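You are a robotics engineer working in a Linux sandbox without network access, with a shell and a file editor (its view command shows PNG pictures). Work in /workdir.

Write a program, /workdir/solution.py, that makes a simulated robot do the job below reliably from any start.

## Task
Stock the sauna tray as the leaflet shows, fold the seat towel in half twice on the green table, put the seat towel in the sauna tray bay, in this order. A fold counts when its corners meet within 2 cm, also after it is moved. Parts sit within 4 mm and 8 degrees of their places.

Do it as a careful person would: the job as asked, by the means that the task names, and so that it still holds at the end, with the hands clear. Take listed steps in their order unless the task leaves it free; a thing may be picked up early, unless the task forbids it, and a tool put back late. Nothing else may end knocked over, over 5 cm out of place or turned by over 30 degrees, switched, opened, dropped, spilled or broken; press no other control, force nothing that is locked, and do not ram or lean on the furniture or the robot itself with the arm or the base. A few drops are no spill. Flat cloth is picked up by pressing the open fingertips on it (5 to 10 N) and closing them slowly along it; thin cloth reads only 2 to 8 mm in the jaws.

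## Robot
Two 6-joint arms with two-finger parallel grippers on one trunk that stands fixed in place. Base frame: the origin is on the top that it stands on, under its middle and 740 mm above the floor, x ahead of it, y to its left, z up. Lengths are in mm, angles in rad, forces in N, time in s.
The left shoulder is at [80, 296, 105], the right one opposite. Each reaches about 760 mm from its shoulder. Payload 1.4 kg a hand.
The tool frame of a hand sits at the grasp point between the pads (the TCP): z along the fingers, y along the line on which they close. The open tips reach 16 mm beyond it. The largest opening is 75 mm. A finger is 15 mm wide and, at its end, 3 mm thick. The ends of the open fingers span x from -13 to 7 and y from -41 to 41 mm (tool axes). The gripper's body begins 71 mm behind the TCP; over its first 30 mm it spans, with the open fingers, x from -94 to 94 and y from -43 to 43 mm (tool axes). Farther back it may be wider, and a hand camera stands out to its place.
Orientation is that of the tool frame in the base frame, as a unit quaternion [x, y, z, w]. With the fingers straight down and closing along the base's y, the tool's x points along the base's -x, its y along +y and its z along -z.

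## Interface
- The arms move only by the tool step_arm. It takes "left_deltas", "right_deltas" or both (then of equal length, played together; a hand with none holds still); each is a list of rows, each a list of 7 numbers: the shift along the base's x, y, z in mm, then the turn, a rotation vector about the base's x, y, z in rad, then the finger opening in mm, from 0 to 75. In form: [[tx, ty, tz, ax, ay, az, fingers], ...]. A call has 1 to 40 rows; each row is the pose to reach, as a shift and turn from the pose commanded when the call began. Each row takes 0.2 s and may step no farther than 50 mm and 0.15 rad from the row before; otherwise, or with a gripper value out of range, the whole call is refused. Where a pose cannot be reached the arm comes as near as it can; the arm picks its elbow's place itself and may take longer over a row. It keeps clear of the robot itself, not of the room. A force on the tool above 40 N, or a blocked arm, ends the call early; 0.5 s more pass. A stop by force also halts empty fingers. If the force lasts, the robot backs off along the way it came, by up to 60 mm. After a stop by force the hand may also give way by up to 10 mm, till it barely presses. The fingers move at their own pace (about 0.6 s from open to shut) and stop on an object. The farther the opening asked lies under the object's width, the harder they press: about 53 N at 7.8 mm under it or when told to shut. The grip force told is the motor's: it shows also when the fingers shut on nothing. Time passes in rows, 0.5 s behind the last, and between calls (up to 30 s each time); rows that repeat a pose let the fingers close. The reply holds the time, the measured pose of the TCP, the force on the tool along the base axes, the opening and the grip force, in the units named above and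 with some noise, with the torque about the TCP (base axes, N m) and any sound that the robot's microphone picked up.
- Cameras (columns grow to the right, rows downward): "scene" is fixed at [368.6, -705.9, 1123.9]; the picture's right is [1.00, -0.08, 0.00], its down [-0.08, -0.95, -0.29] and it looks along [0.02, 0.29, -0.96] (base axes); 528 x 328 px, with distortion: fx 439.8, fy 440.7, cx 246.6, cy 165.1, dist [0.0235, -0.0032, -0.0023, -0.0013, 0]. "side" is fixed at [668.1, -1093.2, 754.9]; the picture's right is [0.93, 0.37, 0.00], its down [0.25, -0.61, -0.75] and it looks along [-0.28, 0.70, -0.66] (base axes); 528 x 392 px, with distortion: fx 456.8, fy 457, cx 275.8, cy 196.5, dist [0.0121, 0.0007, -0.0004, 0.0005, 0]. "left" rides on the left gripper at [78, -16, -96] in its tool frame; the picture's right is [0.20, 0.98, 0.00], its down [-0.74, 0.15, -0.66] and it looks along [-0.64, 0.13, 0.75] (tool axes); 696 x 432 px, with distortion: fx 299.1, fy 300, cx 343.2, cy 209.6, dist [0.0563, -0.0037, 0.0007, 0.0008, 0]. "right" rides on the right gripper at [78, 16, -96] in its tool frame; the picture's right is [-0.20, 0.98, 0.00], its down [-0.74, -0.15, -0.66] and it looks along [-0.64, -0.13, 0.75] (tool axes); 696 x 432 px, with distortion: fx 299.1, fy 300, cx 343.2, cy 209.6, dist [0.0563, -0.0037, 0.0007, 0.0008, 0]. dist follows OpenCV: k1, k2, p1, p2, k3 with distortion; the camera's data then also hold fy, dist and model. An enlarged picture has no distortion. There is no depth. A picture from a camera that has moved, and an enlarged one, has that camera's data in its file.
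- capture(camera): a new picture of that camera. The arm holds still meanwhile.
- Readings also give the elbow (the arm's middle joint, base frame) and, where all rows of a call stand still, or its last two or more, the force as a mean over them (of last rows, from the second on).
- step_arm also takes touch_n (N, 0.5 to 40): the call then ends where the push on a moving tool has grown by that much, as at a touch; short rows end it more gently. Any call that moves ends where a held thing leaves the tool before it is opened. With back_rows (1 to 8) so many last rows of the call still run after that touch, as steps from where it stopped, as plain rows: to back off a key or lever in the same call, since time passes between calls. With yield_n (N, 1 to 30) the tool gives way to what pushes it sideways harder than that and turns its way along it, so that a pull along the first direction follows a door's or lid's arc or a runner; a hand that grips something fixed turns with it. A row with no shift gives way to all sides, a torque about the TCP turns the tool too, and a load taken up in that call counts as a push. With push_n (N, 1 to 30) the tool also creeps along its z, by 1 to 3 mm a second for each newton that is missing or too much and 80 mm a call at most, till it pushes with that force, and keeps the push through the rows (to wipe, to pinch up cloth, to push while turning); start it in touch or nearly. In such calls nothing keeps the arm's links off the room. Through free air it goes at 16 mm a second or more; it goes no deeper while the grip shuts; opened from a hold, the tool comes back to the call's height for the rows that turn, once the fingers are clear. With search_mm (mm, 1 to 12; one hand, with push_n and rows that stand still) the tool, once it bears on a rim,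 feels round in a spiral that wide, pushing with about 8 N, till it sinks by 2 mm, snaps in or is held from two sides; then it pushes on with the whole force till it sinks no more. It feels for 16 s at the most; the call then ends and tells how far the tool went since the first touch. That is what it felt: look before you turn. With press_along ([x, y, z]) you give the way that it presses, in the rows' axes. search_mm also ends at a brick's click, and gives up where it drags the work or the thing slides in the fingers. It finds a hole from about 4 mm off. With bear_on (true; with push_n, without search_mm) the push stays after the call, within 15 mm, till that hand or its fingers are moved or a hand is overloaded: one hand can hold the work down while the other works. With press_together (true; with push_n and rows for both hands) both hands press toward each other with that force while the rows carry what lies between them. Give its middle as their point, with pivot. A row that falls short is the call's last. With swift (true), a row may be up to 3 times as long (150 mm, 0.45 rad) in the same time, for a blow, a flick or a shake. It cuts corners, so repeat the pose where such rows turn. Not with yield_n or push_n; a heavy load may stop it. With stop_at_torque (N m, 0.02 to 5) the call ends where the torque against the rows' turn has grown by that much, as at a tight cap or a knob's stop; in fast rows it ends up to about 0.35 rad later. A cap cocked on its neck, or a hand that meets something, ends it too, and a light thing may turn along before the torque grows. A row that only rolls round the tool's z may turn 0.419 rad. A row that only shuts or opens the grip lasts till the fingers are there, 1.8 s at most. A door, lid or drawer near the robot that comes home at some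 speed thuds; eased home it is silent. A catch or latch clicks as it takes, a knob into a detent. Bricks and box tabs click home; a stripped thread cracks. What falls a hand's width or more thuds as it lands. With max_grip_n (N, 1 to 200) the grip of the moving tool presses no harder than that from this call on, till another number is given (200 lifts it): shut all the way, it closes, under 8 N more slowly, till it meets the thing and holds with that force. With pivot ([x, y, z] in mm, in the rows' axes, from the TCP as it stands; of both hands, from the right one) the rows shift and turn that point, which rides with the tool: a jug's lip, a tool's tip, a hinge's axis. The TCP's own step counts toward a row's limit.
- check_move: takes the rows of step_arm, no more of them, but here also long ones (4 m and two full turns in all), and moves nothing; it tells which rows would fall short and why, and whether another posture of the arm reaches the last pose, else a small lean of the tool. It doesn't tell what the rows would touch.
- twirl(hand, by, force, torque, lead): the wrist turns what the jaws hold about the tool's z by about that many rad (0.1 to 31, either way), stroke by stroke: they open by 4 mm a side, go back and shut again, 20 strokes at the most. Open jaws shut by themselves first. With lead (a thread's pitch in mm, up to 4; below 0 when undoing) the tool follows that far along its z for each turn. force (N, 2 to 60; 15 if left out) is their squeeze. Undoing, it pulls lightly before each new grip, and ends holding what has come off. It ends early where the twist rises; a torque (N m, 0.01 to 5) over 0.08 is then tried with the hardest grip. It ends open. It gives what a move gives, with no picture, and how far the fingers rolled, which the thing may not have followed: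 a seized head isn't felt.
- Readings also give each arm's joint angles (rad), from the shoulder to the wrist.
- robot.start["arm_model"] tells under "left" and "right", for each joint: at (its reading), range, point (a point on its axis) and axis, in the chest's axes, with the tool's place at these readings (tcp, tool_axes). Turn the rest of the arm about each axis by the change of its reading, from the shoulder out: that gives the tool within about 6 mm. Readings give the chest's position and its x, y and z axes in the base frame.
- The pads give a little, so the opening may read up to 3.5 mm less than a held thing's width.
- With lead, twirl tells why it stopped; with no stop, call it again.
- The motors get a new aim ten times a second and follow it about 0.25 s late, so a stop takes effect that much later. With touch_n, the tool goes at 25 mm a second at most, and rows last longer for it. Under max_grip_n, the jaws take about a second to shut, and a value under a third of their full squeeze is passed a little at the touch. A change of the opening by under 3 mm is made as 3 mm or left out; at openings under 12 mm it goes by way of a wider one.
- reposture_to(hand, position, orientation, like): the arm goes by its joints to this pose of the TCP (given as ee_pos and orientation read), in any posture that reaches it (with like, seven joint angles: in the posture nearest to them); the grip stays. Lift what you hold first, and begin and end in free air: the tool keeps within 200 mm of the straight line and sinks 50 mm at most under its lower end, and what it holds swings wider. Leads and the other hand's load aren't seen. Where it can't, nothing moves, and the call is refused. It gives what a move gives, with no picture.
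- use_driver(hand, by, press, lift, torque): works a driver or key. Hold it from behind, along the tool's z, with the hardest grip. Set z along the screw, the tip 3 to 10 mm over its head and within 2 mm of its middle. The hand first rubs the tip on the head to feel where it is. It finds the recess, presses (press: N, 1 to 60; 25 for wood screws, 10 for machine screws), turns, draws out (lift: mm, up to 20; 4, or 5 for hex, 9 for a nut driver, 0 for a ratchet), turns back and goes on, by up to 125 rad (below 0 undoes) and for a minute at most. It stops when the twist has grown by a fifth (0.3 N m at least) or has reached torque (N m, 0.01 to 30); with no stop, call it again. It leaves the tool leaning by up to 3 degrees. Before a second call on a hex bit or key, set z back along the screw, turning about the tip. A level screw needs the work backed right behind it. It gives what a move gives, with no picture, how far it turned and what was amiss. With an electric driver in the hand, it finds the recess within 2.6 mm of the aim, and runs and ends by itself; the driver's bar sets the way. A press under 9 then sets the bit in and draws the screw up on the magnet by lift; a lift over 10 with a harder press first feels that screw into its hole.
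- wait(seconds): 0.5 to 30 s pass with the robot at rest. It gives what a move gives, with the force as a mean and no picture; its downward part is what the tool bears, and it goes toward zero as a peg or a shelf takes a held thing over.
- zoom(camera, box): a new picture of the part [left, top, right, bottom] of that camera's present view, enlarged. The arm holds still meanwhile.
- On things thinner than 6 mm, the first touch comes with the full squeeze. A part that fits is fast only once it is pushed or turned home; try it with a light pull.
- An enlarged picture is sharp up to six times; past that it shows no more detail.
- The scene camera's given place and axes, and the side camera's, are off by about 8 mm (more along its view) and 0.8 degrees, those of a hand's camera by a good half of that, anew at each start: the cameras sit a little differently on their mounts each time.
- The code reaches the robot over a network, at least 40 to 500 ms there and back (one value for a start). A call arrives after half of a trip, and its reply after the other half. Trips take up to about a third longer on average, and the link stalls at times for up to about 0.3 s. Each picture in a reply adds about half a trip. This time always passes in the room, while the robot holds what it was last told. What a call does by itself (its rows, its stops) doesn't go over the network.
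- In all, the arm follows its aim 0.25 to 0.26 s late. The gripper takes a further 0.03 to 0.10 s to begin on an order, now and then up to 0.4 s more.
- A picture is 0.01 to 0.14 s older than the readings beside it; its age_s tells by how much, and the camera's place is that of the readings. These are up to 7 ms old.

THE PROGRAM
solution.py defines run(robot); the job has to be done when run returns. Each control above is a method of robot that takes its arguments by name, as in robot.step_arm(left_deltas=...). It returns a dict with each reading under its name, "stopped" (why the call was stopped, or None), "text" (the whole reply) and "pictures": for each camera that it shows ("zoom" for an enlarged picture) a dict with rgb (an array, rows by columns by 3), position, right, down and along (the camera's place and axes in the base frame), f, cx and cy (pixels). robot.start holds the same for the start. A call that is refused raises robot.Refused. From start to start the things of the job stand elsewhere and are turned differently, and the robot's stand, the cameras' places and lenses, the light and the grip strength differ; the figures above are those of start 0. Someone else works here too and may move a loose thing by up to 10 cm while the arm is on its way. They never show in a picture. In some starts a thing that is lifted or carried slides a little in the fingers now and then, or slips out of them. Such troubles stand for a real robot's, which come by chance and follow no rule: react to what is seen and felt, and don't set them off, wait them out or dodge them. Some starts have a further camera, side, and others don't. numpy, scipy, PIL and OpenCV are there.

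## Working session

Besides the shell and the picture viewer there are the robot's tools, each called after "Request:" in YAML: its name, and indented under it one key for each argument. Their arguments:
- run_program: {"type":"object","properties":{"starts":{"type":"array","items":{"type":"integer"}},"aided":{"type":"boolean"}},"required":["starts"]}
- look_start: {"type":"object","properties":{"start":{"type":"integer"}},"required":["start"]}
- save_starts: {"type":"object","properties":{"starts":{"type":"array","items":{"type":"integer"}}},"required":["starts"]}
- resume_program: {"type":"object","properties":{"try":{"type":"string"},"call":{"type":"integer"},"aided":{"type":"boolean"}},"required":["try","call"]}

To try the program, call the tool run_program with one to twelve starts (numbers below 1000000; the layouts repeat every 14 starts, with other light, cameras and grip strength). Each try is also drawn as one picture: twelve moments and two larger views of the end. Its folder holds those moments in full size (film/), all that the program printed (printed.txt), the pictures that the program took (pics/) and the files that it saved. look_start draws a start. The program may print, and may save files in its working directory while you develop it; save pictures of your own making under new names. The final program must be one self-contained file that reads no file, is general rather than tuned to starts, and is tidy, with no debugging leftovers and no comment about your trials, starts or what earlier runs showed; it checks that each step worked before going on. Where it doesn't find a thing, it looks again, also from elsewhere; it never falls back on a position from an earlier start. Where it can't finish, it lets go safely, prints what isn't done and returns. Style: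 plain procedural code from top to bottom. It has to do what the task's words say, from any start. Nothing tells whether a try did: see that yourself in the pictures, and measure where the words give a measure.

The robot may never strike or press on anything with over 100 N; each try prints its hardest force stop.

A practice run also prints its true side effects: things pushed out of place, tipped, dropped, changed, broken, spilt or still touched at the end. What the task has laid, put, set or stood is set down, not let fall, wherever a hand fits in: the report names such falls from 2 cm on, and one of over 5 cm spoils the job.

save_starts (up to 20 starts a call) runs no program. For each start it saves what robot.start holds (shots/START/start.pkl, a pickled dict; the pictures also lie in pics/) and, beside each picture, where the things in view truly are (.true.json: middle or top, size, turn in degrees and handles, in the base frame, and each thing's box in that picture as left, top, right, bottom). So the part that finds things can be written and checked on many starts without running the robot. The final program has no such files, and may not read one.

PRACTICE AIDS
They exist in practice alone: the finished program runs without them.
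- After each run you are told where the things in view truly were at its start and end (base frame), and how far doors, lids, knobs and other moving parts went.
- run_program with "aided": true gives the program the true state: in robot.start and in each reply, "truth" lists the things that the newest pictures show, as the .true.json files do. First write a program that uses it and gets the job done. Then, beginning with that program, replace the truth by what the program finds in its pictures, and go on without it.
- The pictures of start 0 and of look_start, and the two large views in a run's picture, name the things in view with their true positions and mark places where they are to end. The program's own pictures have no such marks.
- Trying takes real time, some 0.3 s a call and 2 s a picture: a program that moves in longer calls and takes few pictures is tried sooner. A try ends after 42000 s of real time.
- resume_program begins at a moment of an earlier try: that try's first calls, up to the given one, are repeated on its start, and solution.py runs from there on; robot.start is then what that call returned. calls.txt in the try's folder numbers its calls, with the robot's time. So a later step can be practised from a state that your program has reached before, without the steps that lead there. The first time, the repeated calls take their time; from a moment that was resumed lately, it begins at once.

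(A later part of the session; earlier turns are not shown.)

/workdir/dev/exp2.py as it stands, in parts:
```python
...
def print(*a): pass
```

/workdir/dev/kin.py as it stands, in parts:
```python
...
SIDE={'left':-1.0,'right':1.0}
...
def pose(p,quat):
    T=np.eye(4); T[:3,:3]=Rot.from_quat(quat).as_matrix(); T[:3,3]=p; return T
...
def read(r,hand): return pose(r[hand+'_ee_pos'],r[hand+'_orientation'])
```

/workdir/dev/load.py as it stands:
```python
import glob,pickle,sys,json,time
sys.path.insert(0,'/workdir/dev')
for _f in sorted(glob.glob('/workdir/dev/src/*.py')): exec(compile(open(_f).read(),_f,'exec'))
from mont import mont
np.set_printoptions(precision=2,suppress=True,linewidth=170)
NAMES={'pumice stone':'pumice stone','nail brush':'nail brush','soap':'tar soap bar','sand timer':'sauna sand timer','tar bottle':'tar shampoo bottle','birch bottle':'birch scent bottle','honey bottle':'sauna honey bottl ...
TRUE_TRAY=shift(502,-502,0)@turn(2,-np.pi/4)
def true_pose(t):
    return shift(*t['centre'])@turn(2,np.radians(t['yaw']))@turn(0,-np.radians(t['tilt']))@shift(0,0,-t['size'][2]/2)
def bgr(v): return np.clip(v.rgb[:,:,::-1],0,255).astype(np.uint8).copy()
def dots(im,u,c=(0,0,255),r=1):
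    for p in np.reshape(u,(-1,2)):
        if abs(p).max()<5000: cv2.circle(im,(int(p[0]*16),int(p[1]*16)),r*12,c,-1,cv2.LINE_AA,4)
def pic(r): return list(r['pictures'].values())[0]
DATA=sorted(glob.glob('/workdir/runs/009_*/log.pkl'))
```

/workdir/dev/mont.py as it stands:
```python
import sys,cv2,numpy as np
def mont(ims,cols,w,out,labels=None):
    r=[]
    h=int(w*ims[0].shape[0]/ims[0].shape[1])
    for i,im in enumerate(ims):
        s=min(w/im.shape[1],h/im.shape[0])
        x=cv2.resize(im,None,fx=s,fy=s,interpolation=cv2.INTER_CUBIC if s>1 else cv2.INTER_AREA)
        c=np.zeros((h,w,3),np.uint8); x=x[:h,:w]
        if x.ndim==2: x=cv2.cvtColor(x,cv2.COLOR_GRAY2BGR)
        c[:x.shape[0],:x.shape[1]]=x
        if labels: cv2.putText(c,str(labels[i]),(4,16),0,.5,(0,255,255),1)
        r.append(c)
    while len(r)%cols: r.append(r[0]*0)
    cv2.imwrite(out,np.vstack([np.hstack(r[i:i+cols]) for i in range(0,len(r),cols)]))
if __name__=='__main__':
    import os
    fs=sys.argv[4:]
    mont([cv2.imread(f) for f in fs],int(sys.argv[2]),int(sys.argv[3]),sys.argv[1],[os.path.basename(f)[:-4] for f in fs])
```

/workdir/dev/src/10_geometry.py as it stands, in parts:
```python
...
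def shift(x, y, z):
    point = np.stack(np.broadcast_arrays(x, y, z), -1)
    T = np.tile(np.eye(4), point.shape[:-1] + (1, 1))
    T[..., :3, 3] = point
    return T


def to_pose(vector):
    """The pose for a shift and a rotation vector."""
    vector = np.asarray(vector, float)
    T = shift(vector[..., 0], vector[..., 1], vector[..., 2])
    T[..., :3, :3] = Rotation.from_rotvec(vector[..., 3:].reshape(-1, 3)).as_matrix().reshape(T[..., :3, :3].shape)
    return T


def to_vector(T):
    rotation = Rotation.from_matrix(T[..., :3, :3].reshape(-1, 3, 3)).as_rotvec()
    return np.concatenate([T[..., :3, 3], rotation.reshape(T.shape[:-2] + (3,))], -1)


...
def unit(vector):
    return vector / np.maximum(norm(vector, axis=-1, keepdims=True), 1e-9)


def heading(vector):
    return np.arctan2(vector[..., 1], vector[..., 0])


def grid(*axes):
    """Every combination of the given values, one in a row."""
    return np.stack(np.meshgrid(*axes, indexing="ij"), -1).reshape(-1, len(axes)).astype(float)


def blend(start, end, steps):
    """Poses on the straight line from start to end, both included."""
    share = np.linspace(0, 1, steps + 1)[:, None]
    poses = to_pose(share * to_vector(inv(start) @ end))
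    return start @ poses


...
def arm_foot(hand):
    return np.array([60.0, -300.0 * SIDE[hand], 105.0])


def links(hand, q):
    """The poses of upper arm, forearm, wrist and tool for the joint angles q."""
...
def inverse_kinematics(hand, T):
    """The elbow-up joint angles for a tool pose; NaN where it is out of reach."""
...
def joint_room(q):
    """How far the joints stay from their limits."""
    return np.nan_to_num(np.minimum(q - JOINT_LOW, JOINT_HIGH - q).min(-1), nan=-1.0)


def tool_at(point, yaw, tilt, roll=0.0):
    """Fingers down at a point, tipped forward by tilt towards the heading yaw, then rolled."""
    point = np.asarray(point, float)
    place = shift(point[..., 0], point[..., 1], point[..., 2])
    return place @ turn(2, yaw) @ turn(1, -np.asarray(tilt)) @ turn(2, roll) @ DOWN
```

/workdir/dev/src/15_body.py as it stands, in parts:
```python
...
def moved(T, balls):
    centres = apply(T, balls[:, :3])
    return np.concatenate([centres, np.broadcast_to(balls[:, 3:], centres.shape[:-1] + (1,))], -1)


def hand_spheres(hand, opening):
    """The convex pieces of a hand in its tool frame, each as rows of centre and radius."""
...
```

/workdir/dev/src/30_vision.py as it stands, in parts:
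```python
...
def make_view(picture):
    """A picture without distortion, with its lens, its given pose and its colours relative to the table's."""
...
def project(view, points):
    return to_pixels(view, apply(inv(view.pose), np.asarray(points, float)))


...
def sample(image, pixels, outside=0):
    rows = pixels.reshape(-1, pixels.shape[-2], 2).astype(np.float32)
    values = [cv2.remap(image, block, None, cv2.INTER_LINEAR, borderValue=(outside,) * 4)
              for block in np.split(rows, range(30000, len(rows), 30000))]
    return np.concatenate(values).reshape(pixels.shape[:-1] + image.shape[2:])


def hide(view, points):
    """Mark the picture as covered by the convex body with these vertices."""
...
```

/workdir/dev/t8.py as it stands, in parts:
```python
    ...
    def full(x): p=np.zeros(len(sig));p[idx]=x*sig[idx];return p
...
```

View /workdir/tmp/a.png

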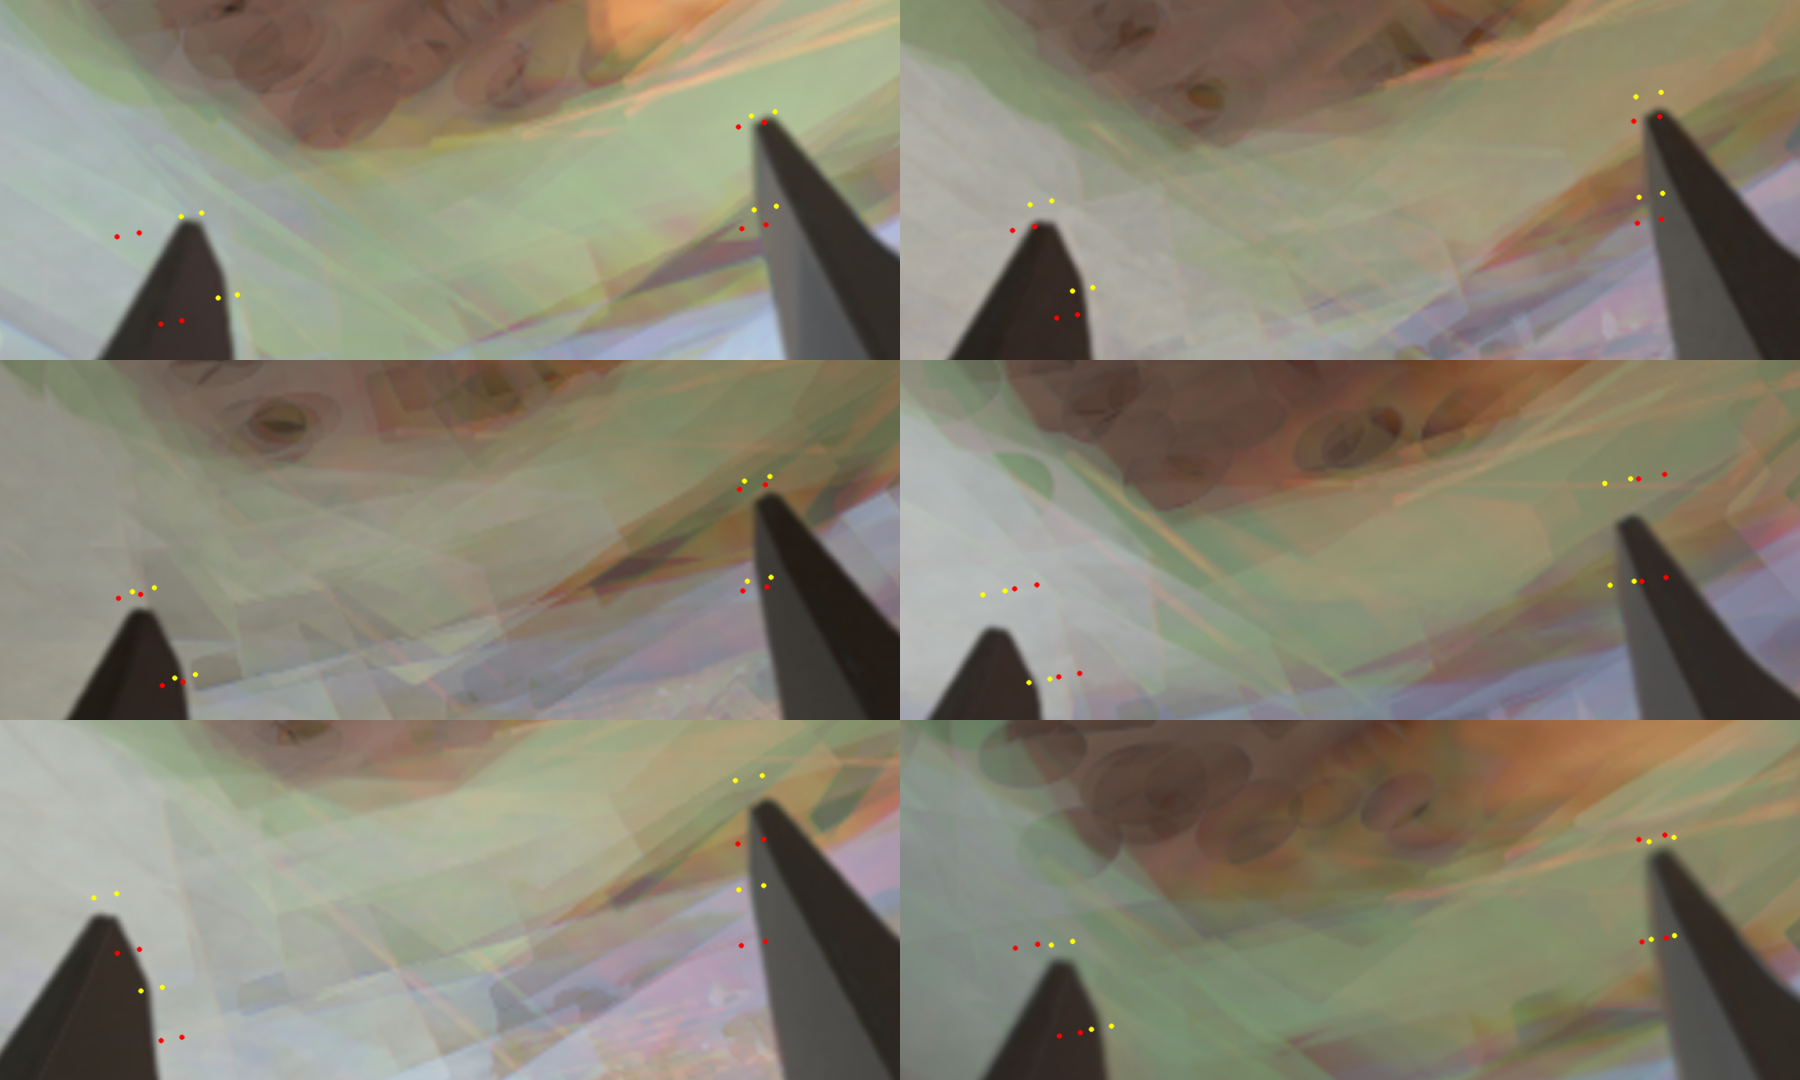

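```bash
cd /workdir
cat > dev/src/40_arms.py <<'E'


# ---------------------------------------------------------------- the real arms and their cameras

class Trouble(Exception):
    """A step did not work."""


# An arm's errors: offsets of its six joints, a shift of its foot, and shift and turn of its camera on the mount.
ERROR_SPREAD = np.r_[[0.012] * 3, [0.04] * 3, [4] * 3, 4, 4, 7, [0.008] * 3]
MID_POSTURE = np.array([-0.2, 0.07, 1.73, 1.34, 1.57, -0.2])


def foot_shift(hand, errors):
    """The foot's shift, reckoned so that the joints' offsets leave the tool in place in the middle of its reach."""
    drift = links(hand, MID_POSTURE + errors[:6])[3] - links(hand, MID_POSTURE)[3]
    return shift(*errors[6:9] - drift[:3, 3])


def true_links(job, hand, q):
    errors = job.arms[hand].errors
    return foot_shift(hand, errors) @ np.array(links(hand, q + errors[:6]))


def joints_for(job, hand, T):
    """The joint readings at which the tool truly has this pose."""
    errors = job.arms[hand].errors
    return inverse_kinematics(hand, inv(foot_shift(hand, errors)) @ T) - errors[:6]


def joints_now(job, hand):
    return np.delete(job.reading[hand + "_joint angles"], 2)


def tool_now(job, hand):
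    return true_links(job, hand, joints_now(job, hand))[3]


def mount(job, hand):
    return job.arms[hand].mount @ to_pose(job.arms[hand].errors[9:])


def gap(job, hand):
    return job.reading[hand + "_finger_gap"]


def body_now(job, hand):
    """The convex pieces of an arm as it stands."""
    *arm, tool = true_links(job, hand, joints_now(job, hand))
    pieces = [moved(T, balls) for T, balls in zip(arm, LINK_SPHERES)] + [moved(shift(*arm_foot(hand)), FOOT_SPHERES)]
    return [moved(tool, balls) for balls in hand_spheres(hand, gap(job, hand))] + pieces


def play(job, paths, openings=None, **options):
    """Run paths of joint readings, one row for each posture. Gives why they were stopped, if they were."""
    count = len(next(iter(paths.values())))
    for first in range(0, count, 20):
        rows = {}
        for hand, path in paths.items():
            start, poses = links(hand, joints_now(job, hand))[3], links(hand, path[first:first + 20])[3]
            fingers = np.broadcast_to((openings or {}).get(hand, job.arms[hand].opening), count)[first:first + 20]
            rows[hand + "_deltas"] = np.c_[poses[:, :3, 3] - start[:3, 3], to_vector(poses @ inv(start))[:, 3:], fingers].tolist()
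            job.arms[hand].opening = fingers[-1]
        job.reading = job.robot.step_arm(**rows, **options)
        if job.reading["stopped"]:
            return job.reading["stopped"]
    return None


def paced(paths, step):
    """The paths in as many even rows as it takes for no tool to go faster than step in a row."""
    length = 0
    for hand, path in paths.items():
        poses = links(hand, path)[3]
        moves = to_vector(inv(poses[:-1]) @ poses[1:])
        turns = np.maximum(norm(moves[:, 3:], axis=1), 0.7 * abs(np.diff(path, axis=0)).max(1))
        length = np.maximum(length, np.maximum(norm(moves[:, :3], axis=1), 320 * turns) + 1e-6)
    along = np.r_[0, np.cumsum(length)]
    at = np.linspace(0, along[-1], int(along[-1] / step) + 2)[1:]
    return {hand: np.stack([np.interp(at, along, joint) for joint in path.T], 1) for hand, path in paths.items()}


def straight(job, hand, *goals):
    """The joint path that takes the tool along straight lines through these poses."""
    corners = [tool_now(job, hand), *goals]
    path = joints_for(job, hand, np.vstack([blend(a, b, 12) for a, b in zip(corners, corners[1:])]))
    if joint_room(path).min() < 0:
        raise Trouble(f"the {hand} hand can't reach along its way")
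    return path


def follow(job, paths, step=30, openings=None):
    """Go along joint paths on which nothing should be met."""
    stopped = play(job, paced(paths, step), openings)
    if stopped:
        raise Trouble(f"the arm was stopped ({stopped})")


def settle(job, hand, goal, tolerance=0.8, tries=4):
    """Make up for the joints' friction till the tool stands at the goal."""
    for _ in range(tries):
        error = to_vector(inv(goal) @ tool_now(job, hand))
        if max(norm(error[:3]), 80 * norm(error[3:])) < tolerance:
            break
        follow(job, {hand: straight(job, hand, goal)}, 15)


def set_fingers(job, hand, openings, **options):
    openings = np.atleast_1d(openings)
    return play(job, {hand: np.tile(joints_now(job, hand), (len(openings), 1))}, {hand: openings}, **options)


def look(job, camera, points=None):
    """A view from a camera, enlarged on the points if there are any, with its true pose and the robot masked out."""
    if points is None:
        view = make_view(job.robot.capture(camera=camera)["pictures"][camera])
    else:
        whole = job.cameras[camera]
        whole.pose = job.scene_pose if camera == "scene" else tool_now(job, camera) @ mount(job, camera)
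        pixels = np.clip(project(whole, points), 0, whole.size)
        half = whole.size / 2 * np.clip((np.ptp(pixels, axis=0) / whole.size).max(), 1 / 6, 1)
        middle = np.clip((pixels.min(0) + pixels.max(0)) / 2, half, whole.size - half)
        box = np.clip(np.r_[middle - half, middle + half], 0, np.tile(whole.size, 2)).tolist()
        view = make_view(job.robot.zoom(camera=camera, box=box)["pictures"]["zoom"])
    view.pose = job.scene_pose if camera == "scene" else tool_now(job, camera) @ mount(job, camera)
    directions = unit(grid(*[(-1, 0, 1)] * 3))
    for hand in SIDE:
        pieces = body_now(job, hand)
        for balls in pieces[:5] if hand == camera else pieces:
            margin = 1.5 if hand == camera else 10
            hide(view, (balls[:, None, :3] + (balls[:, None, 3:] + margin) * directions).reshape(-1, 3))
    return view
E
cat > dev/src/50_planning.py <<'E'


# ---------------------------------------------------------------- keeping clear

def solid(pose, size, radius=0.0):
    """A box with rounded upright edges that stands on the pose."""
    return SimpleNamespace(inverse=inv(pose @ shift(0, 0, size[2] / 2)).astype(np.float32),
                           half=np.float32(size) / 2, radius=np.float32(radius))


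def part_solid(name, pose):
    part = PARTS[name]
    return solid(pose, part.size, part.size[0] / 2 if part.round else 2)


def solids_but(job, *names):
    """The room, the tray and the parts, without the named ones."""
    things = {name: part_solid(name, pose) for name, pose in job.poses.items()}
    things.update(job.fixtures, tray=solid(job.tray, TRAY_SIZE))
    return [thing for name, thing in things.items() if name not in names]


def distance(balls, solids):
    """How far each set of spheres stays from the solids."""
    centres = balls[..., :3].reshape(-1, 3).astype(np.float32)
    nearest = np.full(len(centres), 200, np.float32)
    for thing in solids:
        x, y, z = abs(thing.inverse[:3, :3] @ centres.T + thing.inverse[:3, 3:]) - thing.half[:, None]
        x, y = x + thing.radius, y + thing.radius
        flat = np.sqrt(np.maximum(x, 0) ** 2 + np.maximum(y, 0) ** 2) + np.minimum(np.maximum(x, y), 0) - thing.radius
        outside = np.sqrt(np.maximum(flat, 0) ** 2 + np.maximum(z, 0) ** 2)
        nearest = np.minimum(nearest, outside + np.minimum(np.maximum(flat, z), 0))
    return (nearest.reshape(balls.shape[:-1]) - balls[..., 3]).min(-1)


def apart(balls, others):
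    """How far each set of spheres stays from another."""
    a, b = balls[..., :3], others[..., :3]
    squares = (a ** 2).sum(-1)[..., None] + (b ** 2).sum(-1)[..., None, :] - 2 * a @ np.swapaxes(b, -1, -2)
    return (np.sqrt(np.maximum(squares, 0)) - balls[..., 3:] - others[..., None, :, 3]).min((-1, -2))


def clearance(job, hand, q, opening, solids, load=None):
    """How far the arm and its load (spheres in the tool's frame) stay from everything, in each posture."""
    upper, fore, wrist, tool = true_links(job, hand, np.nan_to_num(q))
    fingers = moved(tool, np.vstack(hand_spheres(hand, opening) + ([] if load is None else [load])))
    arm = np.concatenate([moved(fore, LINK_SPHERES[1]), moved(wrist, LINK_SPHERES[2])], -2)
    base = moved(upper, LINK_SPHERES[0])
    whole = np.concatenate([fingers, arm, base], -2)
    other = np.vstack(body_now(job, "left" if hand == "right" else "right")[4:])[::2]
    return np.min([distance(whole, solids), (whole[..., 2] - whole[..., 3]).min(-1) + 6,
                   apart(fingers, base[..., :5, :]), apart(fingers, moved(shift(*arm_foot(hand)), FOOT_SPHERES)),
                   apart(whole[..., ::3, :], other) - 15, 400 * joint_room(q)], 0)


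def route(job, hand, start, goal, opening, solids, load=None):
    """A joint path that bends round whatever stands between two postures."""
    share = np.linspace(0, 1, 25)
    eased = (1 - np.cos(np.pi * share)) / 2
    line = start + eased[:, None] * (goal - start)
    bends = np.stack([np.sin(np.pi * share), np.sin(2 * np.pi * share), np.sin(3 * np.pi * share)], 1)
    ends = clearance(job, hand, line[[0, -1]], opening, solids, load)
    wanted = np.minimum(np.minimum(ends[0] + 120 * share, ends[1] + 120 * (1 - share)), 28)
    rng, best = np.random.default_rng(0), np.zeros((3, 6))
    for attempt, spread in enumerate([0, 0.1, 0.25, 0.15, 0.08, 0.04] + [0.4, 0.2, 0.1, 0.05] * 5):
        weights = best + spread * rng.normal(size=(50 if spread else 1, 3, 6)) * [[1], [0.5], [0.3]]
        weights[0] = best
        paths = line + bends @ weights
        room = clearance(job, hand, paths, opening, solids, load)
        lack = np.maximum(wanted - room, 0)
        i = ((lack ** 2).sum(1) + 150 * (weights ** 2).sum((1, 2))).argmin()
        best = weights[i]
        if lack[i].max() < 3 or (attempt % 4 == 1 and attempt > 1 and (room[i] > np.minimum(wanted - 4, 14)).all()):
            return paths[i]
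    if (room[i] > np.minimum(ends.min() - 2, 6)).all():
        return paths[i]
    raise Trouble(f"no free way for the {hand} arm")


def travel(job, hand, goal, opening=None, load=None):
    """Take the arm to a posture; an opening is made on the way."""
    wide = max(gap(job, hand), opening or 0)
    path = route(job, hand, joints_now(job, hand), goal, wide, solids_but(job), load)
    follow(job, {hand: path}, 33, None if opening is None else {hand: opening})


def viewpoints(job, hand, point, near, far):
    """Postures, in no order, in which the hand is well clear and its camera sees a point past the fingers."""
    yaw, tilt, roll, reach = np.random.default_rng(1).uniform([-0.7, 0.1, -1.1, near], [0.7, 1.2, 1.1, far], (1500, 4)).T
    tools = tool_at(np.zeros((len(yaw), 3)), heading(point - arm_foot(hand)) + yaw, tilt, roll)
    cameras = tools @ mount(job, hand)
    tools[:, :3, 3] = point - cameras[:, :3, 3] - reach[:, None] * (cameras[:, :3, :3] @ unit(np.array([0, -0.33, 1])))
    q = joints_for(job, hand, tools)
    q = q[(joint_room(q) > 0.1) & (q[:, 1] > -0.6) & (tools[:, 2, 3] > 170)]
    q = q[clearance(job, hand, q, 75, solids_but(job)) > 35]
    if not len(q):
        raise Trouble(f"the {hand} camera can't get a view")
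    return q


def nearest(postures, q):
    return postures[abs(postures - q).max(1).argmin()]
E
cat > dev/t9.py <<'E'
exec(open('dev/load.py').read())
for f in DATA:
    L=pickle.load(open(f,'rb'));v=make_view(pic(L['scene']))
    red=v.colour[...,0]>.75
    print(np.median(v.colour[red],0),np.percentile(v.colour[red],[10,90],axis=0).ravel(),[t for t in L['start']['truth'] if 'leaf' in t['name']])
    print('  paper',np.median(sample(v.colour,project(v,grid(np.arange(650,750,10),np.arange(-300,-200,10),[120]))[None])[0],0))
E
python3 dev/t9.py
```

```text
[ 0.84  0.1  -0.61] [ 0.8  -0.01 -1.49  0.9   0.14 -0.32] []
  paper [0.13 0.24 0.58]
[ 0.77  0.09 -0.03] [ 0.75  0.03 -1.14  0.98  0.11  0.02] [{'name': 'leaflet', 'centre': [726.0, -233.0, 133.0], 'size': [420.0, 193.0, 265.0], 'yaw': -46.0, 'tilt': 0, 'foot_top_z': [0.0, 265.0]}]
  paper [0.12 0.21 0.73]
[ 0.84  0.08 -0.34] [ 0.81  0.03 -0.78  0.88  0.1  -0.1 ] []
  paper [0.13 0.22 0.79]
[0.78 0.09 0.11] [ 0.76  0.08 -0.39  0.81  0.11  0.18] [{'name': 'leaflet', 'centre': [717.0, -275.0, 133.0], 'size': [420.0, 193.0, 265.0], 'yaw': -43.0, 'tilt': 0, 'foot_top_z': [0.0, 265.0]}]
  paper [0.15 0.19 0.77]
[ 0.83  0.08 -0.65] [ 0.78  0.04 -0.95  0.88  0.12 -0.36] [{'name': 'leaflet', 'centre': [726.0, -247.0, 133.0], 'size': [420.0, 193.0, 265.0], 'yaw': -36.0, 'tilt': 0, 'foot_top_z': [0.0, 265.0]}]
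  paper [0.16 0.2  0.63]
[ 0.83  0.09 -0.11] [ 0.8   0.07 -0.5   0.86  0.11  0.04] [{'name': 'leaflet', 'centre': [789.0, -281.0, 133.0], 'size': [420.0, 193.0, 265.0], 'yaw': -49.0, 'tilt': 0, 'foot_top_z': [0.0, 265.0]}]
  paper [0.18 0.22 0.84]
```

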